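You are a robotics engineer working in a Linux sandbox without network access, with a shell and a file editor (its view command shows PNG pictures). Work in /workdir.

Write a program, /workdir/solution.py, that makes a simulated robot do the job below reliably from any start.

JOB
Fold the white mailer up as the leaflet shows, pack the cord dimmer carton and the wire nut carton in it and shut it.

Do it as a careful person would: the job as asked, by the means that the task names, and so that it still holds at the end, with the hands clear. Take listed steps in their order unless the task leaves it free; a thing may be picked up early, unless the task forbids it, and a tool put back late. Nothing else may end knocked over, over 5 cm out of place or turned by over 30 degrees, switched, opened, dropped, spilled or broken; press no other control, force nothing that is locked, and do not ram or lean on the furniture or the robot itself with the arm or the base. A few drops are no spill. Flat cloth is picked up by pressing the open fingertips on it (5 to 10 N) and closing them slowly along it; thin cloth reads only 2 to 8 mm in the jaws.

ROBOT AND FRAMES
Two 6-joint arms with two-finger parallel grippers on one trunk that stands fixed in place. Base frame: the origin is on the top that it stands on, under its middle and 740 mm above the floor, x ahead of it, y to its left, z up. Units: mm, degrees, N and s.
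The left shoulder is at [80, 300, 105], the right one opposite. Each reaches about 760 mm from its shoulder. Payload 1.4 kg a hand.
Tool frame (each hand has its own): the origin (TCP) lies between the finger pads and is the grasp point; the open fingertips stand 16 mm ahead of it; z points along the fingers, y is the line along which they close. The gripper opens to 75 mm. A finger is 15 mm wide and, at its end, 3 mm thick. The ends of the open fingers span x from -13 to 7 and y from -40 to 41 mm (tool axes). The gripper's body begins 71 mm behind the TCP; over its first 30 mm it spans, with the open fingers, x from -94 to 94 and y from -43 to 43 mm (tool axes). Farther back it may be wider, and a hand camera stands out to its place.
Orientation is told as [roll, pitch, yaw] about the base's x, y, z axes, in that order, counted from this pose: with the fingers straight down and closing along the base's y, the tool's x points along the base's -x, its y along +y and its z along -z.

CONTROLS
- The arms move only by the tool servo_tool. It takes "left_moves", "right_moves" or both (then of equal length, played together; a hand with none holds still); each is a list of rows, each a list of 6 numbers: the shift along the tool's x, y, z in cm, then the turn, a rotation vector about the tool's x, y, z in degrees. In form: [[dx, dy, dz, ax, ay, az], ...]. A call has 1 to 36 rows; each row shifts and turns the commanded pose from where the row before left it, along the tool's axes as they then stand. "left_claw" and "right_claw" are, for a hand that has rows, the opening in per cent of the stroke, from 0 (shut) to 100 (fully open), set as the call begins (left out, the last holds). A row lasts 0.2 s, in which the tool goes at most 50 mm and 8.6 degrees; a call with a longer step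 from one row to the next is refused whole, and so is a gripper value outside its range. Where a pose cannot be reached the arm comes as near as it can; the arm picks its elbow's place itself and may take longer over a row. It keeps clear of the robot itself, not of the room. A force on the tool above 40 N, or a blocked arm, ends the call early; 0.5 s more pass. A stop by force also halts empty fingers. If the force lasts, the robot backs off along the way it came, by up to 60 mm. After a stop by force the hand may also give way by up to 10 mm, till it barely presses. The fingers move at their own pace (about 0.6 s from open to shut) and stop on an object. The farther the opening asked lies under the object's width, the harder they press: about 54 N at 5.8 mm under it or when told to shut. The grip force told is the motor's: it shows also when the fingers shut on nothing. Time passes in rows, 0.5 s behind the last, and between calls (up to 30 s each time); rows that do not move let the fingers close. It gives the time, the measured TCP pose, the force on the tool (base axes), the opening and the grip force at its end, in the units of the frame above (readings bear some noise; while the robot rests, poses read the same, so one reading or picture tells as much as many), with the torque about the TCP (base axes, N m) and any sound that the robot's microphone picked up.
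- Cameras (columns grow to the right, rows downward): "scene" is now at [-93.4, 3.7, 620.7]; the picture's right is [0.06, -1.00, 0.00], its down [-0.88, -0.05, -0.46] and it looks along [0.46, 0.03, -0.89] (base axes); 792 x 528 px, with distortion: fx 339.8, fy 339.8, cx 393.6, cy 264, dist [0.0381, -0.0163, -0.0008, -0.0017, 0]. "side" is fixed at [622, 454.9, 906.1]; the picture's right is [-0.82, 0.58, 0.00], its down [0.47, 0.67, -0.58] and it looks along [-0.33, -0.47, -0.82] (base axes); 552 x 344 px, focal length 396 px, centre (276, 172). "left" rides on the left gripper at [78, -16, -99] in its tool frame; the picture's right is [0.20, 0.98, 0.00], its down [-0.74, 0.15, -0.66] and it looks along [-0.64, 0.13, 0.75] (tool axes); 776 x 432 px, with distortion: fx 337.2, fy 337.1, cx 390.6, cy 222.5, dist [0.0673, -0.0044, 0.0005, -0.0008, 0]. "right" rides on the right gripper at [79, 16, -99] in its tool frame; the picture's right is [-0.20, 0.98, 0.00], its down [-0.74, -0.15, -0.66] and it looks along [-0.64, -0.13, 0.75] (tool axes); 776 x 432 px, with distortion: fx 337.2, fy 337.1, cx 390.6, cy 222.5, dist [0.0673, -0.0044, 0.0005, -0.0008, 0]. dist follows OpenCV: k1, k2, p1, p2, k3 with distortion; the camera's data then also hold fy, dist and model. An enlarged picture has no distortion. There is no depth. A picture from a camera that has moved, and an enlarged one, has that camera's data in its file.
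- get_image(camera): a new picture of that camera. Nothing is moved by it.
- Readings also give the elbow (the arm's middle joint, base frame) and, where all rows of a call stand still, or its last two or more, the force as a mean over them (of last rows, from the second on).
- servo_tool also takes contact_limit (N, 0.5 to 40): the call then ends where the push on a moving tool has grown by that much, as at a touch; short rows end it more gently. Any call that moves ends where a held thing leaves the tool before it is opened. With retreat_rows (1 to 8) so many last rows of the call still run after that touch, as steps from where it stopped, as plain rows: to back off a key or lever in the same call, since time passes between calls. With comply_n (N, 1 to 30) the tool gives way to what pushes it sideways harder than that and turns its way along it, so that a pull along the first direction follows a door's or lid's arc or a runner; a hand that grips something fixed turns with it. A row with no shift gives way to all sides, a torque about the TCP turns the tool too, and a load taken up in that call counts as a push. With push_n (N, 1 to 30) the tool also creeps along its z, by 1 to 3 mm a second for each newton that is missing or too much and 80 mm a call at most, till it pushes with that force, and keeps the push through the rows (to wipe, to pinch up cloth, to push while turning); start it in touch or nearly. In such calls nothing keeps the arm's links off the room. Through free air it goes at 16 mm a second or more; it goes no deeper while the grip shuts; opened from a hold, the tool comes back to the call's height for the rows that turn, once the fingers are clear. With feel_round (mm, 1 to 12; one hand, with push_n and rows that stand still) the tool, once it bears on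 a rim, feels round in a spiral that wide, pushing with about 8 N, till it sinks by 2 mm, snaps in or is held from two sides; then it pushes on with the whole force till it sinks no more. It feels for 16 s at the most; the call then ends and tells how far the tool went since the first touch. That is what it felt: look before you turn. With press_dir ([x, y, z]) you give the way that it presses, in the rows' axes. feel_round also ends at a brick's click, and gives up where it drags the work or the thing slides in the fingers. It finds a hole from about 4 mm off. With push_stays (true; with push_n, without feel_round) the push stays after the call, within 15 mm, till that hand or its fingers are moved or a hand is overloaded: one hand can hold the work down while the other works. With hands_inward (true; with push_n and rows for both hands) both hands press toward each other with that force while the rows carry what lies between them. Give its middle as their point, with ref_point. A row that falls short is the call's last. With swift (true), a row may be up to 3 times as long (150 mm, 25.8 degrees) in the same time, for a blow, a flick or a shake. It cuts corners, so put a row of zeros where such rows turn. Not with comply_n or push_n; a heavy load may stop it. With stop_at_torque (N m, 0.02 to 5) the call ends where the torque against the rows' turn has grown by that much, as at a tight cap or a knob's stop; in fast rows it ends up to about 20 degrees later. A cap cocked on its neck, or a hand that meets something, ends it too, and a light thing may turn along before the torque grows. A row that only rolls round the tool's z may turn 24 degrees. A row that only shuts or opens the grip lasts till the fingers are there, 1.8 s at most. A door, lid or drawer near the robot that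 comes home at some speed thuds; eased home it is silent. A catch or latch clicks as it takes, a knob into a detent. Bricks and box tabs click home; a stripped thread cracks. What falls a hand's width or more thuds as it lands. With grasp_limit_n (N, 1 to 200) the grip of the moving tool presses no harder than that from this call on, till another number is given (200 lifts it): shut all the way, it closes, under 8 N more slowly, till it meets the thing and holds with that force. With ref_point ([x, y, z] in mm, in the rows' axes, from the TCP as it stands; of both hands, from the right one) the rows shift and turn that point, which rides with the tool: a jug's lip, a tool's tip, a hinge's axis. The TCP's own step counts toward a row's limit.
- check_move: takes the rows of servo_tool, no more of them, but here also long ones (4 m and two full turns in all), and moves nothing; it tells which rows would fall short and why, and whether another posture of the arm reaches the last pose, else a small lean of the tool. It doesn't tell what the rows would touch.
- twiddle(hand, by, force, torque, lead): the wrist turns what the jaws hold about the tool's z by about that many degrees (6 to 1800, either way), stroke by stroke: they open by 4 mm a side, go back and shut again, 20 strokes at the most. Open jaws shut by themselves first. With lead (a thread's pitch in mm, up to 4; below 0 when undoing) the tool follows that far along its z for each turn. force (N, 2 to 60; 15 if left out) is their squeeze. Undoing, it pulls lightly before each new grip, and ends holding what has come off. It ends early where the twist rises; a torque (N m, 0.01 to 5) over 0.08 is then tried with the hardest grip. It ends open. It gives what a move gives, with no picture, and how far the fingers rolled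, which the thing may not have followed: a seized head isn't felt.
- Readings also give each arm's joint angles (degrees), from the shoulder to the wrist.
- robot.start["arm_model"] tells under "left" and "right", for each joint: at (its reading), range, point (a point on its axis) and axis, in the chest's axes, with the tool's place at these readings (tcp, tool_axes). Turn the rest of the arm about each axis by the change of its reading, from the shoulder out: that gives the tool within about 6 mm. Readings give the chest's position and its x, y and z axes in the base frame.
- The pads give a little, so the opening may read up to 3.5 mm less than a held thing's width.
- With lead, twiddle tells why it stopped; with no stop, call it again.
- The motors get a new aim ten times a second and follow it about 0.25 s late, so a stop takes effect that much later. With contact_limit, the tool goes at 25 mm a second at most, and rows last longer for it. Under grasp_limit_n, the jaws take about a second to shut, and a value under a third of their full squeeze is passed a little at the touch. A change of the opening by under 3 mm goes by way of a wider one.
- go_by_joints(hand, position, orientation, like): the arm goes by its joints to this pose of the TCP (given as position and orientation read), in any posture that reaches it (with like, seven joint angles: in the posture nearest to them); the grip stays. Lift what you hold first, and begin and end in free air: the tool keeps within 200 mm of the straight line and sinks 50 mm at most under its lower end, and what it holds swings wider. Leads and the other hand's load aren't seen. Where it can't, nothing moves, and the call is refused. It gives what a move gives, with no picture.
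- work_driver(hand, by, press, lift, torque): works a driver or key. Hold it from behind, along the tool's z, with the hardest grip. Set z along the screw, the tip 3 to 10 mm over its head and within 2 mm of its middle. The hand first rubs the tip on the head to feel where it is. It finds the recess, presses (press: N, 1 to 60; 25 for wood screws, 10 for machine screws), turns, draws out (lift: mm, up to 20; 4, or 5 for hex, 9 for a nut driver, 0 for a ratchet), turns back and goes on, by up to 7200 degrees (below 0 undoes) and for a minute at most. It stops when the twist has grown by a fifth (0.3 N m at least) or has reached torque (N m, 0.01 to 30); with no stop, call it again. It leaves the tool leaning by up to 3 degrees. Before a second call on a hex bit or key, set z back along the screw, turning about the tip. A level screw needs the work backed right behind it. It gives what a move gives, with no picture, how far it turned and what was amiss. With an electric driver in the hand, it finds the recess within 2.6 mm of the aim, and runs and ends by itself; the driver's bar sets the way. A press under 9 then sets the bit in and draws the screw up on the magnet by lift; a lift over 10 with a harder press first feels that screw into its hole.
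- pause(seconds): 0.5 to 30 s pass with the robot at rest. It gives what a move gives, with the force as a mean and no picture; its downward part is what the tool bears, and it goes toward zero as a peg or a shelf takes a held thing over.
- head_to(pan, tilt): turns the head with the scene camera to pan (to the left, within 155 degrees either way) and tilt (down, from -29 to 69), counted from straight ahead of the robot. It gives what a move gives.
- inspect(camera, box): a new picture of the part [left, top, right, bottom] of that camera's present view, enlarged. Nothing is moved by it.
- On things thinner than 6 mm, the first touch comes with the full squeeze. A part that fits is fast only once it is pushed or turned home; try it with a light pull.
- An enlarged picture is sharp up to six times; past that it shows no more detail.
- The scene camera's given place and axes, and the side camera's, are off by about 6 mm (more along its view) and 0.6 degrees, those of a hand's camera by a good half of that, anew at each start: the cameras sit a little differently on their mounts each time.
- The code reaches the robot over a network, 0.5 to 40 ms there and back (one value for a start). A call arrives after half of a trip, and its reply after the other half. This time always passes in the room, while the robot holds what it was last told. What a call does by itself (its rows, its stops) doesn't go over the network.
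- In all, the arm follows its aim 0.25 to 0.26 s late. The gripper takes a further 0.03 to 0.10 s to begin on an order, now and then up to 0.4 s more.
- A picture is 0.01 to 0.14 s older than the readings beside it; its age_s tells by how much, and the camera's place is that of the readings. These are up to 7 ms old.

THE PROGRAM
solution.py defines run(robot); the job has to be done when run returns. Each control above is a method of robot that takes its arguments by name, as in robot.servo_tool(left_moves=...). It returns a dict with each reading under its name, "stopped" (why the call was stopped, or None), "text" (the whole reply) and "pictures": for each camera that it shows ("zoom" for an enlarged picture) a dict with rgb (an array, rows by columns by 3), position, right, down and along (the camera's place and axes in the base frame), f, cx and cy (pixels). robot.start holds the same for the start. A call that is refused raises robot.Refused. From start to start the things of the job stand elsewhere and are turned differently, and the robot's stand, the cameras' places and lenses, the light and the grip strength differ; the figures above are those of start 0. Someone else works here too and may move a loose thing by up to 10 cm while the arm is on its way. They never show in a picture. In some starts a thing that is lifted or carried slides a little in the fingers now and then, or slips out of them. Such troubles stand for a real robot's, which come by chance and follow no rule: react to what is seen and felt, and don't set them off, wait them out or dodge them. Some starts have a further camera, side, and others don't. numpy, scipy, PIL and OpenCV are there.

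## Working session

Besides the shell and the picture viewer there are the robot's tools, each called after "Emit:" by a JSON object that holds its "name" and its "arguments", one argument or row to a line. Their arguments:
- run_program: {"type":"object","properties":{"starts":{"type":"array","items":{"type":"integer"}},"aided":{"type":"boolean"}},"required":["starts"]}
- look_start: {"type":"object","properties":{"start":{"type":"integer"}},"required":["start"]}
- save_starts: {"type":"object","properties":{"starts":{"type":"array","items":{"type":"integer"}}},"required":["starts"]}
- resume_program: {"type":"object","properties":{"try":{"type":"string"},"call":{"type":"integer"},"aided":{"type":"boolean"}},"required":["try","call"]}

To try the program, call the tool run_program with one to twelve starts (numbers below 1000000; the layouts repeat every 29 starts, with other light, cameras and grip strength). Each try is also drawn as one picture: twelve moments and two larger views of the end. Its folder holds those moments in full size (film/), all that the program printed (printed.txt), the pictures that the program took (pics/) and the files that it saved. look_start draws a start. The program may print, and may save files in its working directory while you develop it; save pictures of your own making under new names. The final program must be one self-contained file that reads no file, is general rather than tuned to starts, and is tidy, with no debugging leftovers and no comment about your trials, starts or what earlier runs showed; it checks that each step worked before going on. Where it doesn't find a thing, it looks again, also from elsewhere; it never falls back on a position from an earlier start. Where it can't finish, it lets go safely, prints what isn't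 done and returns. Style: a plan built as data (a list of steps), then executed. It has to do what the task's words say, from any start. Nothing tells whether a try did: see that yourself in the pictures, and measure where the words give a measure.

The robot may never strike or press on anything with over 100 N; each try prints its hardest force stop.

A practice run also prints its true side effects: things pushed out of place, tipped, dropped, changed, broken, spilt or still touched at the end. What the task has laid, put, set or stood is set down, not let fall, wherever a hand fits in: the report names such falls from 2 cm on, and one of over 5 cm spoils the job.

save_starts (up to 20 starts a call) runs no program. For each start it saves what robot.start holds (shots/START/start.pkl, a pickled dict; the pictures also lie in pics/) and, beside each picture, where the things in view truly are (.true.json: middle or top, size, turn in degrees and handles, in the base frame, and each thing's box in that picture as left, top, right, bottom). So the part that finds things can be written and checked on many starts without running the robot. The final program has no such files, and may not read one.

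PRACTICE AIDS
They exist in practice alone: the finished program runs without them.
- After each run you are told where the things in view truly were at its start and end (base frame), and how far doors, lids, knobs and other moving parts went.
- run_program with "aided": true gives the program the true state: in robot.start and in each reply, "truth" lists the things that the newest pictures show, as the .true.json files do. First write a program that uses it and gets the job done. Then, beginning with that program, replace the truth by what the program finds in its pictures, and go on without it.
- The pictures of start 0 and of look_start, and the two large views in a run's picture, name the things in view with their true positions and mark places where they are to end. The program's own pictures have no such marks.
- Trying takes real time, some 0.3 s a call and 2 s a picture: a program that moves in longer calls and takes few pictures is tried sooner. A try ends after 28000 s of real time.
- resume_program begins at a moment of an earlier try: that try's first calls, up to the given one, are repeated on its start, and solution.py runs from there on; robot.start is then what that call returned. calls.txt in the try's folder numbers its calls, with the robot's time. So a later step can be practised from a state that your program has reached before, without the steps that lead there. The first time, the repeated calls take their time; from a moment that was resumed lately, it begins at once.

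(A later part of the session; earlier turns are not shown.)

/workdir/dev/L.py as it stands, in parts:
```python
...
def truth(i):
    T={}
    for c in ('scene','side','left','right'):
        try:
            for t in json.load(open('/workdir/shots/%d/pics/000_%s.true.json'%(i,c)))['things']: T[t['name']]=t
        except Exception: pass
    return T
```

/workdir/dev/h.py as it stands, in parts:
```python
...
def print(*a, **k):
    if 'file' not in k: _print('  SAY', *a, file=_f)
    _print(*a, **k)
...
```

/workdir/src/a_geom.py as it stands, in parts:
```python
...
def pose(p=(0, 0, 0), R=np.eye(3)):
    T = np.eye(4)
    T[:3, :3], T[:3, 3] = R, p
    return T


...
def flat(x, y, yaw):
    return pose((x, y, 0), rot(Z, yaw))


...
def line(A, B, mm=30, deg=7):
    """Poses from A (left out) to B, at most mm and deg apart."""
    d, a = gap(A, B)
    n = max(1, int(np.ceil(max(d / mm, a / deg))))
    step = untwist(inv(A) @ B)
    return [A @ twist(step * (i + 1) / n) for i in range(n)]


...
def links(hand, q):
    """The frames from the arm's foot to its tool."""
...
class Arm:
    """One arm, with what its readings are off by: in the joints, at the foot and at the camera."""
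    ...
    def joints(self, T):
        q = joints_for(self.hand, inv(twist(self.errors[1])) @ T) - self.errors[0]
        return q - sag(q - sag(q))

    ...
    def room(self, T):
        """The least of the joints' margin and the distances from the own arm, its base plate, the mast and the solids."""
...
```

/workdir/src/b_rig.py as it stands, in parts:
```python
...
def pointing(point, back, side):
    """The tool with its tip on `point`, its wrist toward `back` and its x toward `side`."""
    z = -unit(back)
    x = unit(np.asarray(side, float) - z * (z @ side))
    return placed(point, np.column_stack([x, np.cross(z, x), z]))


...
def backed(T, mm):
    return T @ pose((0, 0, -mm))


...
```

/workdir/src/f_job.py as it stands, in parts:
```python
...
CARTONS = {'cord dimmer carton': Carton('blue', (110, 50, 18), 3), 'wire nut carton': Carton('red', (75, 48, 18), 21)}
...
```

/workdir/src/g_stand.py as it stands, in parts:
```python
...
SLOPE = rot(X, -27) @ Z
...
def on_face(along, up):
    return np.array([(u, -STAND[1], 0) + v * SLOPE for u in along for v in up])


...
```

```bash
cd /workdir && for r in 095_start3 095_start32 095_start90 094_start32 094_start61; do echo "== $r"; grep -v "TEXT hardest" runs/$r/log.txt | grep -n -B4 -A3 "arm.loaded(T, -10" | cut -c1-170 | head -60; done
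```

```text
== 095_start3
170- 263.6 job.grip(hand, 0)                      r [-134 -254  150] lag[1 0 0] F2 w0.0 M(280 -9 2 27 t0) 
171- 267.0 job.reach({hand: raised(T, 40)})       r [ 323 -283   60] lag[ 1 -1 -1] F2 w0.0 M(280 -9 2 27 t0) 
172- 268.1 job.go(hand, raised(T, 8), T, mm=16)   r [ 322 -283   23] lag[ 0 -1  2] F1 w0.0 M(280 -9 2 27 t0) 
173-   MOVED cord dimmer carton [732.0, -126.0, 9.0] [688.0, -176.0, 9.0] -39.0 180
174: 270.5 job.go(hand, arm.loaded(T, -10 * Z), * r [ 210 -268    2] lag[28 -4 25] F8 w0.0 M(280 -9 2 27 t0) 
175- 271.9 job.go(hand, path[-1], raised(path[-1] r [ 223 -271   59] lag[ 0  0 -2] F0 w0.0 M(280 -9 2 27 t0) 
176- 273.6 job.grip(hand, 75)                     r [ 223 -271   60] lag[ 1  0 -1] F1 w75.0 M(280 -9 2 27 t0) 
177- 276.9 job.reach({hand: raised(place @ grip,  r [ 234 -273   59] lag[ 0  1 -1] F4 w75.0 M(280 -9 2 27 t0) 
--
179- 278.2 job.grip(hand, 75)                     r [ 235 -272   61] lag[1 1 1] F2 w75.0 M(280 -9 2 27 t0) 
180- 279.9 job.grip(hand, 0)                      r [ 234 -273   60] lag[0 0 0] F2 w0.0 M(280 -9 2 27 t0) 
181- 285.4 job.reach({hand: raised(T, 40)})       r [ 269 -300   64] lag[-2  0  2] F1 w0.0 M(280 -9 2 27 t0) 
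182- 286.6 job.go(hand, raised(T, 8), T, mm=16)   r [ 271 -301   24] lag[ 1 -1  1] F1 w0.0 M(280 -9 2 27 t0) 
183: 288.9 job.go(hand, arm.loaded(T, -10 * Z), * r [ 157 -284    4] lag[27 -4 20] F6 w0.0 M(280 -9 2 27 t0) 
184- 290.3 job.go(hand, path[-1], raised(path[-1] r [ 171 -289   62] lag[ 0  0 -1] F2 w0.0 M(280 -9 2 27 t0) 
185- 291.9 job.grip(hand, 75)                     r [ 172 -289   63] lag[1 0 1] F1 w75.0 M(280 -9 2 27 t0) 
186- 296.5 job.reach({hand: raised(place @ grip,  r [ 183 -291   59] lag[ 0  0 -1] F2 w75.0 M(280 -9 2 27 t0) 
--
188- 297.9 job.grip(hand, 75)                     r [ 183 -290   59] lag[ 0  1 -1] F2 w75.0 M(280 -9 2 27 t0) 
189- 299.6 job.grip(hand, 0)                      r [ 183 -291   60] lag[0 0 0] F2 w0.0 M(280 -9 2 27 t0) 
190- 303.1 job.reach({hand: raised(T, 40)})       r [ 279 -308   61] lag[ 1  1 -2] F2 w0.0 M(280 -9 2 27 t0) 
191- 304.2 job.go(hand, raised(T, 8), T, mm=16)   r [ 279 -310   24] lag[ 1 -1  1] F2 w0.0 M(280 -9 2 27 t0) 
192: 306.6 job.go(hand, arm.loaded(T, -10 * Z), * r [ 163 -293    4] lag[26 -5 20] F6 w0.0 M(280 -9 2 27 t0) 
193- 308.0 job.go(hand, path[-1], raised(path[-1] r [ 181 -297   62] lag[ 2  1 -1] F1 w0.0 M(280 -9 2 27 t0) 
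194- 308.7 self.go(hand, T, width=max(self.width( r [ 183 -296   62] lag[2 1 0] F1 w26.0 M(280 -9 2 27 t0) 
195- 310.3 self.go(hand, next((way for way in way r [ 130 -290  107] lag[2 0 0] F1 w26.0 M(280 -9 2 27 t0) 
--
202- 322.8 job.grip(hand, 75)                     r [-136 -253  151] lag[0 1 1] F1 w74.8 M(280 -9 2 27 t0) 
203- 324.5 job.grip(hand, 0)                      r [-136 -253  151] lag[0 1 1] F1 w0.0 M(280 -9 2 27 t0) 
204- 327.5 job.reach({hand: raised(T, 40)})       r [ 266 -305   64] lag[-1  0  1] F2 w0.0 M(280 -9 2 27 t0) 
205- 328.7 job.go(hand, raised(T, 8), T, mm=16)   r [ 266 -305   25] lag[0 0 2] F2 w0.0 M(280 -9 2 27 t0) 
206: 331.1 job.go(hand, arm.loaded(T, -10 * Z), * r [ 151 -288    4] lag[24 -4 20] F6 w0.0 M(280 -9 2 27 t0) 
207- 332.4 job.go(hand, path[-1], raised(path[-1] r [ 168 -292   62] lag[1 1 0] F1 w0.0 M(280 -9 2 27 t0) 
208- 333.9 job.grip(hand, 75)                     r [ 168 -293   62] lag[1 1 0] F1 w75.0 M(280 -9 2 27 t0) 
209- 339.0 job.reach({hand: raised(place @ grip,  r [ 180 -296   58] lag[ 1  1 -2] F2 w75.0 M(280 -9 2 27 t0) 
--
212- 342.0 job.grip(hand, 0)                      r [ 180 -296   59] lag[ 1  1 -1] F1 w0.0 M(280 -9 2 27 t0) 
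213- 347.9 job.reach({hand: raised(T, 40)})       r [ 302 -305   61] lag[ 0 -1  0] F3 w0.0 M(280 -9 2 27 t0) 
214- 349.1 job.go(hand, raised(T, 8), T, mm=16)   r [ 303 -305   23] lag[2 0 2] F1 w0.0 M(280 -9 2 27 t0) 
215-   MOVED cord dimmer carton [685.0, -178.0, 9.0] [592.0, -213.0, 9.0] -38.0 180
216: 351.5 job.go(hand, arm.loaded(T, -10 * Z), * r [ 199 -292   14] lag[38 -7 37] F9 w0.0 M(280 -9 2 27 t0) 
217- 352.8 job.go(hand, path[-1], raised(path[-1] r [ 203 -292   60] lag[ 1  1 -1] F1 w0.0 M(280 -9 2 27 t0) 
218- 354.4 job.grip(hand, 75)                     r [ 203 -292   61] lag[1 1 0] F0 w75.0 M(280 -9 2 27 t0) 
219- 359.5 job.reach({hand: raised(place @ grip,  r [ 198 -303   60] lag[2 1 0] F1 w75.0 M(280 -9 2 27 t0) 
== 095_start32
158- 243.5 job.grip(hand, 0)                      r [-142 -256  151] lag[ 0 -2  1] F1 w0.0 M(286 -7 2 27 t0) 
159- 246.7 job.reach({hand: raised(T, 40)})       r [ 319 -280   63] lag[0 0 2] F2 w0.0 M(286 -7 2 27 t0) 
160- 247.9 job.go(hand, raised(T, 8), T, mm=16)   r [ 318 -280   24] lag[0 0 3] F1 w0.0 M(286 -7 2 27 t0) 
161-   MOVED cord dimmer carton [732.0, -126.0, 9.0] [688.0, -180.0, 9.0] -38.0 180
162: 250.2 job.go(hand, arm.loaded(T, -10 * Z), * r [ 200 -264    0] lag[22 -2 22] F6 w0.0 M(286 -7 2 27 t0) 
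163- 251.5 job.go(hand, path[-1], raised(path[-1] r [ 219 -267   60] lag[ 0  2 -1] F1 w0.0 M(286 -7 2 27 t0) 
164- 253.2 job.grip(hand, 75)                     r [ 218 -267   61] lag[-1  2  0] F1 w74.9 M(286 -7 2 27 t0) 
165- 255.4 job.grip(hand, 0)                      r [ 219 -267   62] lag[0 2 1] F1 w0.0 M(286 -7 2 27 t0) 
166- 259.2 job.reach({hand: raised(T, 40)})       r [ 219 -267   65] lag[0 2 3] F3 w0.0 M(286 -7 2 27 t0) 
167- 260.4 job.go(hand, raised(T, 8), T, mm=16)   r [ 219 -269   26] lag[0 1 3] F1 w0.0 M(286 -7 2 27 t0) 
168: 262.7 job.go(hand, arm.loaded(T, -10 * Z), * r [ 106 -221    2] lag[17 -3 14] F4 w0.0 M(286 -7 2 27 t0) 
169- 264.0 job.go(hand, path[-1], raised(path[-1] r [ 128 -225   64] lag[-1  1  1] F1 w0.0 M(286 -7 2 27 t0) 
170- 265.6 job.grip(hand, 75)                     r [ 129 -225   65] lag[-1  1  2] F1 w74.6 M(286 -7 2 27 t0) 
171- 268.1 job.reach({hand: raised(place @ grip,  r [ 158 -254   62] lag[1 2 2] F4 w74.6 M(286 -7 2 27 t0) 
--
182- 285.4 job.grip(hand, 0)                      r [-143 -255  151] lag[-1  0  1] F1 w0.0 M(286 -7 2 27 t0) 
183- 288.4 job.reach({hand: raised(T, 40)})       r [ 263 -302   64] lag[-2  3  2] F3 w0.0 M(286 -7 2 27 t0) 
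184- 289.1 ANCHOR                                 r [ 266 -305   64] lag[0 0 1] F3 w0.0 M(286 -7 2 27 t0) 
185- 290.2 job.go(hand, raised(T, 8), T, mm=16)   r [ 265 -306   24] lag[-1  0  2] F1 w0.0 M(286 -7 2 27 t0) 
186: 292.7 job.go(hand, arm.loaded(T, -10 * Z), * r [ 146 -289    1] lag[20 -4 17] F6 w0.0 M(286 -7 2 27 t0) 
187- 294.1 job.go(hand, path[-1], raised(path[-1] r [ 167 -293   61] lag[ 0  1 -1] F2 w0.0 M(286 -7 2 27 t0) 
188- 295.6 job.grip(hand, 75)                     r [ 167 -294   62] lag[0 1 0] F1 w75.0 M(286 -7 2 27 t0) 
189- 299.9 job.reach({hand: raised(place @ grip,  r [ 186 -311   60] lag[1 1 0] F4 w75.0 M(286 -7 2 27 t0) 
--
191- 301.2 job.grip(hand, 75)                     r [ 185 -311   59] lag[ 0  1 -1] F2 w75.0 M(286 -7 2 27 t0) 
192- 302.9 job.grip(hand, 0)                      r [ 185 -311   60] lag[0 1 0] F1 w0.0 M(286 -7 2 27 t0) 
193- 305.7 job.reach({hand: raised(T, 40)})       r [ 274 -305   62] lag[ 0 -1 -1] F2 w0.0 M(286 -7 2 27 t0) 
194- 306.8 job.go(hand, raised(T, 8), T, mm=16)   r [ 274 -304   24] lag[0 0 1] F2 w0.0 M(286 -7 2 27 t0) 
195: 309.2 job.go(hand, arm.loaded(T, -10 * Z), * r [ 156 -288    1] lag[22 -4 17] F6 w0.0 M(286 -7 2 27 t0) 
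196- 310.5 job.go(hand, path[-1], raised(path[-1] r [ 173 -294   61] lag[-2 -1 -1] F1 w0.0 M(286 -7 2 27 t0) 
197- 312.0 job.grip(hand, 75)                     r [ 173 -294   62] lag[-2 -1 -1] F1 w75.0 M(286 -7 2 27 t0) 
198- 316.5 job.reach({hand: raised(place @ grip,  r [ 186 -297   60] lag[ 0 -1  0] F3 w75.0 M(286 -7 2 27 t0) 
--
200- 317.8 job.grip(hand, 75)                     r [ 186 -296   61] lag[0 0 1] F1 w75.0 M(286 -7 2 27 t0) 
201- 319.5 job.grip(hand, 0)                      r [ 186 -296   61] lag[0 0 1] F2 w0.0 M(286 -7 2 27 t0) 
202- 324.7 job.reach({hand: raised(T, 40)})       r [ 260 -302   63] lag[-2 -2  1] F1 w0.0 M(286 -7 2 27 t0) 
203- 325.8 job.go(hand, raised(T, 8), T, mm=16)   r [ 263 -301   24] lag[ 0 -1  1] F1 w0.0 M(286 -7 2 27 t0) 
204: 328.2 job.go(hand, arm.loaded(T, -10 * Z), * r [ 143 -284    1] lag[22 -4 17] F5 w0.0 M(286 -7 2 27 t0) 
205- 329.5 job.go(hand, path[-1], raised(path[-1] r [ 164 -289   63] lag[1 0 1] F2 w0.0 M(286 -7 2 27 t0) 
206- 330.7 self.go(hand, T, width=max(self.width( r [ 166 -289   65] lag[2 0 2] F1 w25.9 M(286 -7 2 27 t0) 
207- 332.3 self.go(hand, next((way for way in way r [ 111 -283  109] lag[0 0 0] F1 w25.9 M(286 -7 2 27 t0) 
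--
214- 344.9 job.grip(hand, 75)                     r [-142 -257  150] lag[ 0 -2  0] F1 w74.9 M(286 -7 2 27 t0) 
215- 346.6 job.grip(hand, 0)                      r [-141 -256  151] lag[ 1 -1  1] F1 w0.0 M(286 -7 2 27 t0) 
216- 349.5 job.reach({hand: raised(T, 40)})       r [ 261 -308   65] lag[-1 -1  3] F2 w0.0 M(286 -7 2 27 t0) 
217- 350.6 job.go(hand, raised(T, 8), T, mm=16)   r [ 263 -308   26] lag[ 1 -1  4] F1 w0.0 M(286 -7 2 27 t0) 
218: 353.0 job.go(hand, arm.loaded(T, -10 * Z), * r [ 144 -291    1] lag[22 -5 17] F6 w0.0 M(286 -7 2 27 t0) 
219- 354.3 job.go(hand, path[-1], raised(path[-1] r [ 162 -295   63] lag[-1  1  1] F1 w0.0 M(286 -7 2 27 t0) 
220- 356.0 job.grip(hand, 75)                     r [ 163 -296   64] lag[0 0 1] F0 w74.9 M(286 -7 2 27 t0) 
221- 360.4 job.reach({hand: raised(place @ grip,  r [ 183 -314   61] lag[ 1 -1  1] F1 w74.9 M(286 -7 2 27 t0) 
--
223- 361.7 job.grip(hand, 75)                     r [ 182 -314   60] lag[ 0 -1  0] F0 w74.9 M(286 -7 2 27 t0) 
224- 363.6 job.grip(hand, 0)                      r [ 182 -314   61] lag[ 0 -1  1] F1 w0.0 M(286 -7 2 27 t0) 
225- 366.4 job.reach({hand: raised(T, 40)})       r [ 261 -304   62] lag[ 0 -1  0] F2 w0.0 M(286 -7 2 27 t0) 
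226- 367.6 job.go(hand, raised(T, 8), T, mm=16)   r [ 261 -303   25] lag[ 0 -1  3] F2 w0.0 M(286 -7 2 27 t0) 
227: 369.9 job.go(hand, arm.loaded(T, -10 * Z), * r [ 141 -286    1] lag[21 -4 17] F5 w0.0 M(286 -7 2 27 t0) 
228- 371.2 job.go(hand, path[-1], raised(path[-1] r [ 162 -293   62] lag[ 1 -1 -1] F1 w0.0 M(286 -7 2 27 t0) 
229- 372.8 job.grip(hand, 75)                     r [ 162 -293   63] lag[ 1 -2  0] F1 w75.0 M(286 -7 2 27 t0) 
230- 377.0 job.reach({hand: raised(place @ grip,  r [ 187 -326   61] lag[ 2 -2  1] F2 w75.0 M(286 -7 2 27 t0) 
--
== 095_start90
== 094_start32
321- 627.0 job.grip(hand, 0)                      r [ 19 273 150] lag[ 1 -1  0] F1 w0.0 M(289 -23 2 -180 t0) 
322- 633.4 job.reach({hand: raised(T, 40)})       r [ -6 164 581] lag[-2 -2  0] F1 w0.0 M(289 -23 2 -180 t0) 
323- 643.0 job.go(hand, raised(T, 8), T, mm=16)   r [-415   86   49] lag[-11  -8  29] F13 w0.0 M(289 -23 2 -180 t0) 
324-   MOVED cord dimmer carton [737.0, -123.0, 9.0] [683.0, -139.0, 9.0] -30.0 0
325: 645.4 job.go(hand, arm.loaded(T, -10 * Z), * r [-274  138   -6] lag[ 1 -4  4] F2 w0.0 M(289 -23 2 -180 t0) 
326- 646.7 job.go(hand, path[-1], raised(path[-1] r [-309  127   61] lag[ 1 -1  2] F2 w0.0 M(289 -23 2 -180 t0) 
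327- 648.2 job.grip(hand, 75)                     r [-310  127   62] lag[ 1 -1  3] F2 w75.0 M(289 -23 2 -180 t0) 
328- 651.0 job.grip(hand, 0)                      r [-310  126   63] lag[ 1 -2  3] F1 w0.0 M(289 -23 2 -180 t0) 
329- 652.7 job.reach({hand: raised(T, 40)})       r [-310  126   64] lag[ 0 -2  3] F2 w0.0 M(289 -23 2 -180 t0) 
330- 653.9 job.go(hand, raised(T, 8), T, mm=16)   r [-311  126   24] lag[-1 -2  3] F0 w0.0 M(289 -23 2 -180 t0) 
331: 656.2 job.go(hand, arm.loaded(T, -10 * Z), * r [-181  135    3] lag[-7 -3  4] F4 w0.0 M(284 -23 2 -182 t0) 
332- 657.5 job.go(hand, path[-1], raised(path[-1] r [-208  126   61] lag[ 2 -2 -1] F1 w0.0 M(284 -23 2 -182 t0) 
333- 659.2 job.grip(hand, 75)                     r [-209  126   62] lag[ 1 -2  0] F1 w75.0 M(284 -23 2 -182 t0) 
334- 661.1 job.reach({hand: raised(place @ grip,  r [-251  140   63] lag[-3 -3  3] F2 w75.0 M(284 -23 2 -182 t0) 
--
344- 671.1 job.grip(hand, 0)                      r [  0 276 150] lag[1 1 0] F0 w0.0 M(284 -23 2 -182 t0) 
345- 674.3 job.reach({hand: raised(T, 40)})       r [-365   92   63] lag[ 1 -1  1] F1 w0.0 M(284 -23 2 -182 t0) 
346- 675.4 job.go(hand, raised(T, 8), T, mm=16)   r [-366   93   21] lag[ 0 -1 -1] F1 w0.0 M(284 -23 2 -182 t0) 
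347-   MOVED cord dimmer carton [684.0, -139.0, 9.0] [586.0, -144.0, 9.0] -30.0 0
348: 677.8 job.go(hand, arm.loaded(T, -10 * Z), * r [-262  100   17] lag[-32 -11  19] F10 w0.0 M(284 -23 2 -182 t0) 
349- 679.1 job.go(hand, path[-1], raised(path[-1] r [-268   99   61] lag[-1  1  0] F1 w0.0 M(284 -23 2 -182 t0) 
350- 680.6 job.grip(hand, 75)                     r [-267   99   62] lag[-1  0  0] F1 w74.7 M(284 -23 2 -182 t0) 
351- 683.5 job.reach({hand: raised(place @ grip,  r [-294   97   63] lag[-3 -2  3] F1 w74.7 M(284 -23 2 -182 t0) 
== 094_start61
326- 630.5 job.grip(hand, 0)                      r [ 17 277 151] lag[-2  2  1] F1 w0.0 M(286 -23 2 -179 t0) 
327- 637.0 job.reach({hand: raised(T, 40)})       r [ -5 167 579] lag[ 0  0 -1] F1 w0.0 M(286 -23 2 -179 t0) 
328- 646.8 job.go(hand, raised(T, 8), T, mm=16)   r [-423   94   50] lag[-15  -7  31] F14 w0.0 M(286 -23 2 -179 t0) 
329-   MOVED cord dimmer carton [738.0, -123.0, 9.0] [643.0, -159.0, 9.0] -33.0 0
330: 649.2 job.go(hand, arm.loaded(T, -10 * Z), * r [-301  140    8] lag[-23  -8  19] F10 w0.0 M(286 -23 2 -179 t0) 
331- 650.5 job.go(hand, path[-1], raised(path[-1] r [-313  134   60] lag[1 0 0] F2 w0.0 M(286 -23 2 -179 t0) 
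332- 652.1 job.grip(hand, 75)                     r [-313  134   61] lag[0 0 1] F1 w75.0 M(286 -23 2 -179 t0) 
333- 654.9 job.grip(hand, 0)                      r [-314  134   61] lag[0 0 2] F1 w0.0 M(286 -23 2 -179 t0) 
334- 656.7 job.reach({hand: raised(T, 40)})       r [-313  135   63] lag[0 1 1] F1 w0.0 M(286 -23 2 -179 t0) 
335- 657.8 job.go(hand, raised(T, 8), T, mm=16)   r [-314  135   23] lag[-1  1  2] F1 w0.0 M(286 -23 2 -179 t0) 
336-   MOVED cord dimmer carton [644.0, -159.0, 9.0] [544.0, -164.0, 9.0] -33.0 0
337: 660.2 job.go(hand, arm.loaded(T, -10 * Z), * r [-210  137   18] lag[-33  -6  19] F9 w0.0 M(286 -23 2 -179 t0) 
338- 661.5 job.go(hand, path[-1], raised(path[-1] r [-214  134   63] lag[0 2 2] F2 w0.0 M(286 -23 2 -179 t0) 
339- 663.0 job.grip(hand, 75)                     r [-214  133   64] lag[0 1 2] F1 w75.0 M(286 -23 2 -179 t0) 
340- 665.2 job.reach({hand: raised(place @ grip,  r [-260  148   62] lag[-8  0  2] F2 w75.0 M(286 -23 2 -179 t0) 
```

```bash
cd /workdir && cat > dev/l3o.py <<'E'
exec(open('/workdir/dev/L.py').read())
arm=Arm('left'); arm.solids=[((0,938,0),(2000,500,2000))]
own,away=flat(431,191,13),flat(800,235,0)
P=[own]+line(own,away,15,2)
print([int(K[0,3]) for K in P])
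for u,k in ((-60,.55),(-110,.8),(-140,1),(-165,1),(-165,1.3),(-165,1.6)):
    g=pointing(on_face([u],[262])[0],SLOPE-k*X,-SLOPE)
    G=[K@pose(12*Y)@g for K in P]
    print(u,k)
    print('  room ',[int(min(arm.room(T),arm.room(backed(T,80)))) for T in G])
    print('  swing',[int(arm.joints(backed(T,80))[0]) for T in G])
    print('  wx   ',[int(links('left',arm.joints(backed(T,80)))[4][0,3]) for T in G])
    print('  q1   ',[int(arm.joints(backed(T,80))[1]) for T in G])
    print('  y,z  ',backed(G[10],80)[:3,3].round())
E
python3 dev/l3o.py; grep -v "TEXT hardest press of base, trunk or arm so far: 54" runs/095_start3/log.txt | grep -n -A45 "STEP 3 " | cut -c1-190 | head -90
```

```text
[431, 445, 460, 475, 490, 504, 519, 534, 549, 563, 578, 593, 608, 622, 637, 652, 667, 681, 696, 711, 726, 740, 755, 770, 785, 800]
-60 0.55
  room  [9, 9, 10, 10, 9, 9, 8, 7, 6, 3, 0, -16, -16, -16, -16, -16, -16, -16, -16, -16, -16, -16, -16, -16, -16, -16]
  swing [0, -1, -2, -3, -3, -4, -4, -4, -5, -5, -5, -6, -6, -6, -6, -6, -7, -7, -7, -7, -7, -7, -7, -7, -7, -8]
  wx    [253, 268, 284, 300, 315, 331, 347, 363, 378, 394, 410, 424, 434, 443, 451, 459, 467, 474, 481, 487, 493, 498, 504, 508, 513, 517]
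  q1    [-14, -11, -8, -5, -1, 1, 5, 9, 14, 19, 25, 36, 37, 39, 40, 41, 42, 44, 45, 46, 47, 48, 49, 50, 51, 51]
  y,z   [464. 266. 309.]
-110 0.8
  room  [16, 17, 19, 20, 21, 22, 23, 24, 24, 25, 25, 25, 24, 24, 23, 21, 20, 14, 3, -16, -16, -16, -16, -16, -16, -16]
  swing [13, 10, 7, 5, 3, 1, 0, 0, -1, -2, -3, -3, -4, -5, -5, -5, -6, -6, -6, -7, -7, -7, -7, -8, -8, -8]
  wx    [166, 181, 197, 212, 228, 243, 259, 274, 290, 305, 321, 337, 352, 368, 384, 399, 415, 431, 447, 460, 469, 477, 484, 491, 498, 504]
  q1    [-34, -32, -29, -27, -24, -21, -18, -15, -12, -9, -5, -2, 1, 4, 8, 12, 17, 22, 29, 40, 41, 43, 44, 45, 46, 47]
  y,z   [402. 254. 301.]
-140 1
  room  [-19, 3, 21, 23, 25, 27, 28, 30, 31, 32, 33, 34, 35, 35, 35, 35, 35, 35, 34, 29, 25, 20, 13, -1, -16, -16]
  swing [39, 30, 22, 17, 13, 9, 6, 4, 2, 1, 0, -1, -2, -3, -3, -4, -5, -5, -6, -6, -7, -7, -7, -8, -8, -8]
  wx    [114, 130, 145, 160, 176, 191, 206, 222, 237, 252, 268, 283, 299, 315, 330, 346, 361, 377, 393, 408, 424, 440, 456, 471, 485, 492]
  q1    [-43, -42, -40, -38, -36, -34, -31, -28, -25, -22, -19, -16, -13, -10, -7, -3, 0, 3, 7, 11, 15, 20, 25, 32, 43, 44]
  y,z   [364. 245. 295.]
-165 1
  room  [-53, -32, -7, 15, 22, 24, 25, 27, 29, 30, 31, 32, 33, 34, 34, 35, 35, 35, 34, 31, 26, 21, 17, 12, 7, -16]
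  swing [59, 45, 34, 25, 18, 14, 10, 7, 4, 2, 0, 0, -1, -2, -3, -4, -5, -5, -6, -6, -7, -7, -8, -8, -8, -9]
  wx    [90, 105, 121, 136, 151, 166, 182, 197, 213, 228, 243, 259, 274, 290, 305, 321, 337, 352, 368, 384, 399, 415, 431, 447, 462, 478]
  q1    [-42, -43, -43, -41, -40, -37, -35, -33, -30, -27, -24, -21, -18, -15, -12, -8, -5, -1, 1, 5, 9, 13, 17, 22, 28, 38]
  y,z   [340. 242. 295.]
-165 1.3
  room  [-61, -69, -59, -38, -13, 8, 27, 35, 37, 39, 40, 42, 43, 45, 46, 47, 47, 45, 41, 37, 33, 29, 25, 22, 17, 13]
  swing [84, 70, 56, 44, 34, 26, 20, 15, 11, 8, 5, 3, 1, 0, 0, -2, -3, -4, -4, -5, -6, -6, -7, -7, -8, -8]
  wx    [66, 81, 97, 112, 127, 142, 157, 172, 188, 203, 218, 234, 249, 264, 280, 295, 311, 326, 342, 358, 373, 389, 404, 420, 436, 452]
  q1    [-38, -43, -46, -46, -46, -44, -43, -40, -38, -35, -33, -30, -27, -24, -20, -17, -14, -11, -7, -4, 0, 2, 6, 10, 14, 18]
  y,z   [332. 237. 286.]
-165 1.6
  room  [-58, -62, -74, -69, -51, -28, -5, 14, 31, 45, 47, 49, 51, 52, 54, 55, 53, 49, 45, 41, 37, 33, 29, 25, 21, 17]
  swing [96, 85, 72, 60, 48, 38, 30, 23, 18, 14, 10, 7, 5, 3, 1, 0, 0, -2, -3, -3, -4, -5, -6, -6, -7, -7]
  wx    [50, 65, 81, 96, 111, 126, 141, 156, 171, 186, 202, 217, 232, 247, 263, 278, 294, 309, 325, 340, 356, 371, 387, 402, 418, 434]
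  q1    [-32, -38, -44, -47, -49, -48, -47, -46, -43, -41, -38, -35, -33, -29, -26, -23, -20, -17, -13, -10, -7, -3, 0, 3, 7, 10]
  y,z   [327. 233. 280.]
45:STEP 3 put the leaflet back t=81.6
46-  STAND left (array([797., 207.]), -2) [0.6899999976158142, 0.9200000166893005] ([556.0, 199.0, 133.0], 7.0, 0)
47-   MOVED mailer leaflet [556.0, 199.0, 133.0] [800.0, 217.0, 133.0] -1.0 0
48-  86.7 job.travel({hand: pose((0, job.goal(ha l [-555  124  270] lag[ 0 -2 -1] F1 w74.5 M(398 -248 2 -94 t0) 
49-  88.5 job.go(hand, above, stroke[0], mm=20)  l [-516  194  233] lag[ 1 -2 -1] F1 w74.5 M(398 -248 2 -94 t0) 
50-  90.0 job.grip(hand, 0)                      l [-513  196  236] lag[4 0 2] F2 w2.7 M(398 -248 2 -94 t0) 
51-   MOVED mailer leaflet [800.0, 216.0, 134.0] [541.0, 202.0, 135.0] 9.0 2
52-  94.4 job.play({hand: stroke}, strict=True)  l [-451  -65  236] lag[1 2 3] F1 w2.7 M(398 -248 2 -94 t0) 
53-  96.0 job.grip(hand, 75)                     l [-452  -66  234] lag[0 0 1] F1 w75.0 M(398 -248 2 -94 t0) 
54-  97.3 job.go(hand, backed(job.goal(hand), 80 l [-455 -136  272] lag[1 1 1] F0 w75.0 M(398 -248 2 -94 t0) 
55-  STAND left (array([532., 197.]), 9) [0.8899999856948853, 1.0] ([540.0, 205.0, 133.0], 10.0, 0)
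56-  98.9 job.travel({hand: pose((0, job.goal(ha l [-462  -13  295] lag[-1 -3 -1] F1 w75.0 M(398 -248 2 -94 t0) 
57- 100.7 job.go(hand, above, stroke[0], mm=20)  l [-478   29  235] lag[ 0 -2  1] F1 w75.0 M(398 -248 2 -94 t0) 
58- 102.2 job.grip(hand, 0)                      l [-475   31  236] lag[3 0 2] F1 w2.7 M(398 -248 2 -94 t0) 
59-   MOVED mailer leaflet [540.0, 203.0, 134.0] [431.0, 194.0, 134.0] 15.0 1
60- 104.6 job.play({hand: stroke}, strict=True)  l [-453  -79  236] lag[1 2 2] F5 w2.7 M(398 -248 2 -94 t0) 
61- 106.1 job.grip(hand, 75)                     l [-454  -82  233] lag[ 0 -1  0] F1 w75.0 M(398 -248 2 -94 t0) 
62- 107.8 job.go(hand, backed(job.goal(hand), 80 l [-473 -127  295] lag[ 0  1 -1] F2 w75.0 M(398 -248 2 -94 t0) 
63-  STAND left (array([441., 214.]), 14) [0.9599999785423279, 0.5699999928474426] ([430.0, 196.0, 133.0], 15.0, 0)
64- 108.8 job.travel({hand: pose((0, job.goal(ha l [-475 -107  295] lag[-1 -1 -1] F1 w75.0 M(398 -248 2 -94 t0) 
65- 110.5 job.go(hand, above, stroke[0], mm=20)  l [-483  -62  234] lag[-1 -1  0] F1 w75.0 M(398 -248 2 -94 t0) 
66- 112.1 job.grip(hand, 0)                      l [-478  -59  238] lag[4 2 5] F2 w2.7 M(398 -248 2 -94 t0) 
67-   MOVED mailer leaflet [428.0, 205.0, 133.0] [409.0, 184.0, 133.0] 15.0 0
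68- 113.5 job.play({hand: stroke}, strict=True)  l [-453  -77  239] lag[1 4 6] F4 w2.7 M(398 -248 2 -94 t0) 
69- 115.0 job.grip(hand, 75)                     l [-455  -81  235] lag[-2  0  1] F1 w74.6 M(398 -248 2 -94 t0) 
70- 116.6 job.go(hand, backed(job.goal(hand), 80 l [-471 -126  295] lag[1 1 0] F1 w74.6 M(398 -248 2 -94 t0) 
71-  STAND left (array([407., 178.]), 14) [0.8600000143051147, 1.0] ([409.0, 185.0, 133.0], 15.0, 0)
72-STEP 4 away again t=116.6
73-  STAND left (array([407., 178.]), 14) [0.8600000143051147, 1.0] ([409.0, 185.0, 133.0], 15.0, 0)
74- 117.9 job.travel({hand: pose((0, job.goal(ha l [-471 -139  295] lag[1 1 0] F2 w74.6 M(398 -248 2 -94 t0) 
75- 119.7 job.go(hand, above, stroke[0], mm=20)  l [-445  -93  234] lag[0 0 1] F1 w74.6 M(398 -248 2 -94 t0) 
76- 121.2 job.grip(hand, 0)                      l [-443  -91  236] lag[2 1 3] F2 w2.7 M(398 -248 2 -94 t0) 
77-   MOVED mailer leaflet [410.0, 183.0, 135.0] [536.0, 198.0, 134.0] 9.0 1
78- 123.8 job.play({hand: stroke}, strict=True)  l [-473   37  236] lag[ 4 -2  3] F3 w2.7 M(398 -248 2 -94 t0) 
79- 125.3 job.grip(hand, 75)                     l [-476   38  234] lag[1 0 1] F1 w75.0 M(398 -248 2 -94 t0) 
80- 126.7 job.go(hand, backed(job.goal(hand), 80 l [-500   -6  294] lag[-1  1 -2] F2 w75.0 M(398 -248 2 -94 t0) 
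81-  STAND left (array([527., 192.]), 9) [0.8899999856948853, 1.0] ([535.0, 200.0, 133.0], 9.0, 0)
82- 128.5 job.travel({hand: pose((0, job.goal(ha l [-494 -148  272] lag[-3  1  1] F0 w75.0 M(398 -248 2 -94 t0) 
83-   TEXT the left forearm leant on something, up to 55 N | hardest press of base, trunk or arm so far: 54 N | stopped in row 5 (left hand): the arm was blocked (forearm on something outsid
84- 131.8 job.go(hand, above, stroke[0], mm=20)  l [-449  -75  234] lag[0 0 0] F0 w75.0 r [ 207 -184  146] lag[ 1 -1  0] F1 w75.0 M(398 -248 2 -94 t0) 
85- 133.4 job.grip(hand, 0)                      l [-446  -74  235] lag[2 1 2] F1 w2.7 M(398 -248 2 -94 t0) 
86-   MOVED mailer leaflet [536.0, 198.0, 135.0] [790.0, 230.0, 133.0] 0.0 0
87- 137.9 job.play({hand: stroke}, strict=True)  l [-526  194  235] lag[ 7 -2  2] F5 w2.7 M(398 -248 2 -94 t0) 
88- 139.5 job.grip(hand, 75)                     l [-531  196  234] lag[2 0 1] F2 w74.8 M(398 -248 2 -94 t0) 
89- 140.8 job.go(hand, backed(job.goal(hand), 80 l [-548  129  271] lag[0 1 0] F2 w74.8 M(398 -248 2 -94 t0) 
90-  STAND left (array([792., 222.]), -1) [0.7099999785423279, 1.0] ([790.0, 231.0, 133.0], 0.0, 0)
```

```bash
cd /workdir && cat dev/ed.py && cat dev/dry2.py && python3 - <<'E'
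exec(open('/workdir/dev/L.py').read())
for i in range(29):
    T=truth(i); o=[]
    for n in CARTONS:
        t=T.get(n); c=t and (t.get('middle') or t.get('centre'))
        o.append(c and int(min(np.hypot(c[0]-60,c[1]-300*s) for s in (1,-1))))
    print(i,o,end='; ')
E
```

```text
def sub(f, a, b, n=1):
    s=open(f).read(); assert s.count(a)>=1, (f,a); open(f,'w').write(s.replace(a,b) if n==0 else s.replace(a,b,n))
def cut(f, a, b, new):
    s=open(f).read(); i=s.index(a); j=s.index(b,i) if b else len(s); open(f,'w').write(s[:i]+new+s[j:])
A,B,C,D,E,F,G,H,I,J=['/workdir/src/'+n for n in 'a_geom.py b_rig.py c_card.py d_see.py e_cal.py f_job.py g_ready.py h_fold.py i_shut.py j_plan.py'.split()]
# kinematic dry run of the whole plan on layouts: python3 dev/dry2.py [upto] layouts...
import sys, traceback
exec(open('/workdir/dev/L.py').read())
class Fake:
    class Refused(Exception): pass
    def __init__(s, start):
        s.T = {h: read_pose(start, h) for h in SIDE}; s.w = {h: 75 for h in SIDE}; s.t = 0; s.n = 0; s.start = s.rep(); s.held = 2.2; s.track = []
    def rep(s):
        r = dict(t=s.t, stopped=None, text='click')
        for h, T in s.T.items():
            r[h + '_position'] = T[:3, 3]; r[h + '_orientation'] = Rotation.from_matrix(T[:3, :3] @ np.diag([-1., 1, -1])).as_euler('xyz', degrees=True)
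            r[h + '_width'] = s.w[h]; r[h + '_joint angles'] = [0] * 7; r[h + '_ft_force'] = np.zeros(3); r[h + '_grasp_force'] = 57
        return r
    def servo_tool(s, **k):
        for h in s.T:
            if h + '_claw' in k: s.w[h] = max(s.held, k[h + '_claw'] * .75)
            for row in k.get(h + '_moves', []):
                assert np.linalg.norm(row[:3]) <= 5.001 and np.linalg.norm(row[3:]) <= 8.601, ('row too long', row)
                s.T[h] = s.T[h] @ twist(np.array(row) * [10, 10, 10, 1, 1, 1]); s.track.append((h, s.T[h], s.w[h], s.step))
        s.t += .5 + .2 * max(len(k.get(h + '_moves', [])) for h in s.T); s.n += 1
        return s.rep()
    def pause(s, seconds): s.t += seconds; return s.rep()
    def go_by_joints(s, **k): return s.rep()
    def check_move(s, **k):
        h = list(k)[0][:-6]; T = s.T[h]; arm = Arm(h); m = 99
        for row in k[h + '_moves']: T = T @ twist(np.array(row) * [10, 10, 10, 1, 1, 1]); m = min(m, arm.room(arm.true(T)))
        return dict(text='every row' if m > -3 else 'would fall short')
    def head_to(s, **k): return s.rep()
_pk = Counter()
def packed(job, name): _pk[name] += 1; job.robot.held = 2.2; return _pk[name] % 2 == 0
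_ld = Arm.loaded
def _loaded(s, T, *a): s.last = T, _ld(s, T, *a); return s.last[1]
Arm.loaded = _loaded
class Dry(Job):
    def now(s, h):
        T = super().now(h); L = getattr(s.arm[h], 'last', None)
        return L[0] if L and gap(T, L[1])[0] < 1 else T
    def view(s, *a, **k): return None
    def look(s, expected=()): dict.update(s.angles, expected)
    def confirm(s): pass
    def close_view(s): return None
    def find_carton(s, name): s.park(0); return s.C[name]
    def map_table(s, v): pass
    def spot(s, view, name, guess, radius): s.robot.held = CARTONS[name].size[1]; s.cur = name; return guess
    def grip(s, hand, width, force=200, rows=3):
        if force == 13: s.robot.held = 68
        super().grip(hand, width, force, rows)
        if width > 50 and getattr(s, 'cur', None) and s.goal(hand)[2, 3] < 40:
            s.C[s.cur] = level(s.goal(hand) @ pose((0,0,16))); print("   put", s.cur[:4], s.C[s.cur][:2, 3].round(), round(yaw_of(s.C[s.cur]))); s.cur = None
        if force != 22: s.robot.held = 2.2
    def play(s, paths, *a, **k):
        for h, p in paths.items():
            m = [min(s.arm[h].margin(T), s.arm[h].room(T) + 8) for T in p]; i = int(np.argmin(m))
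            if m[i] < 2.5:
                fr = [f for f in traceback.extract_stack() if f.name not in ('go', 'travel', 'go_both', 'grip', 'play', 'reach', 'steer')][-1]
                print('   margin %.1f room %.0f' % (s.arm[h].margin(p[i]), s.arm[h].room(p[i])), h, i, len(p), s.arm[h].joints(p[i]).round(), fr.name, fr.lineno)
        return super().play(paths, *a, **k)
def dry(i, steps, verbose=False):
    start = pickle.load(open('/workdir/shots/%d/start.pkl' % i, 'rb')); T = truth(i); f = Fake(start); job = Dry(f)
    t = T['white mailer']; job.box = flat(*t['centre'][:2], t['yaw'] - 90)
    job.C = {n: flat(*T[n]['centre'][:2], T[n]['yaw']) for n in CARTONS}
    yy, xx = np.mgrid[:301, :301] * 5. - 750; xx += 150
    v = View(start['pictures']['scene'], start); Job.map_table(job, v)
    col = np.nonzero(job.table_top()[:, 150])[0].min(); row = np.nonzero(job.table_top()[130])[0].max()
    top = (xx <= xx[0, row]) & (yy >= yy[min(col, np.nonzero(job.table_top()[:, 120])[0].min()), 0]) & (xx > -100); job.bare |= top & ~job.seen & (np.hypot(xx - 60, abs(yy) - 300) > 150) & (yy < 400)
    print('layout', i, job.box[:2, 3], round(yaw_of(job.box)), [C[:2, 3] for C in job.C.values()])
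    for step in steps:
        if step.action in (calibrate, find_blank): continue
        f.step = step.what; t0, c0 = f.t, time.time()
        try: perform(job, step)
        except Exception as e:
            print('   FAILED', step.what, repr(e))
            if not isinstance(e, (Stuck, Trouble)): traceback.print_exc()
            break
        if verbose or time.time() - c0 > 8: print('  %-45s %4.0f s  (cpu %.1f)' % (step.what, f.t - t0, time.time() - c0))
    return f
if __name__ == '__main__':
    if sys.argv[1] == 'all':
        f = dry(int(sys.argv[2]), PLAN[:17] + [Step('x', lambda j: j.look({'left outer': 51, 'left top': 46, 'left inner': 62, 'right outer': 51, 'right top': 46, 'right inner': 62}))] + PLAN[15:] + [Step('x', lambda j: j.look({'lid': 54, 'flap': 40, 'back': 91})), PLAN[-1]], True); print(f.t, f.n); pickle.dump(f.track, open('/tmp/track.pkl', 'wb'))
    else:
        for i in sys.argv[1:]: dry(int(i), PLAN[:10] + ([Step('x', lambda j: (setattr(j, 'box', j.home), print('   edge', j.table_edge)))] + [s for s in PLAN if s.action is pack]))
0 [147, 242]; 1 [229, 191]; 2 [352, 267]; 3 [694, 273]; 4 [285, 251]; 5 [211, 242]; 6 [342, 276]; 7 [144, 261]; 8 [262, 169]; 9 [225, 145]; 10 [231, 242]; 11 [207, 155]; 12 [352, 177]; 13 [202, 186]; 14 [324, 195]; 15 [242, 159]; 16 [164, 160]; 17 [241, 168]; 18 [295, 187]; 19 [189, 200]; 20 [273, 300]; 21 [233, 173]; 22 [181, 167]; 23 [293, 151]; 24 [251, 163]; 25 [325, 193]; 26 [252, 231]; 27 [364, 237]; 28 [334, 223]; 
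```

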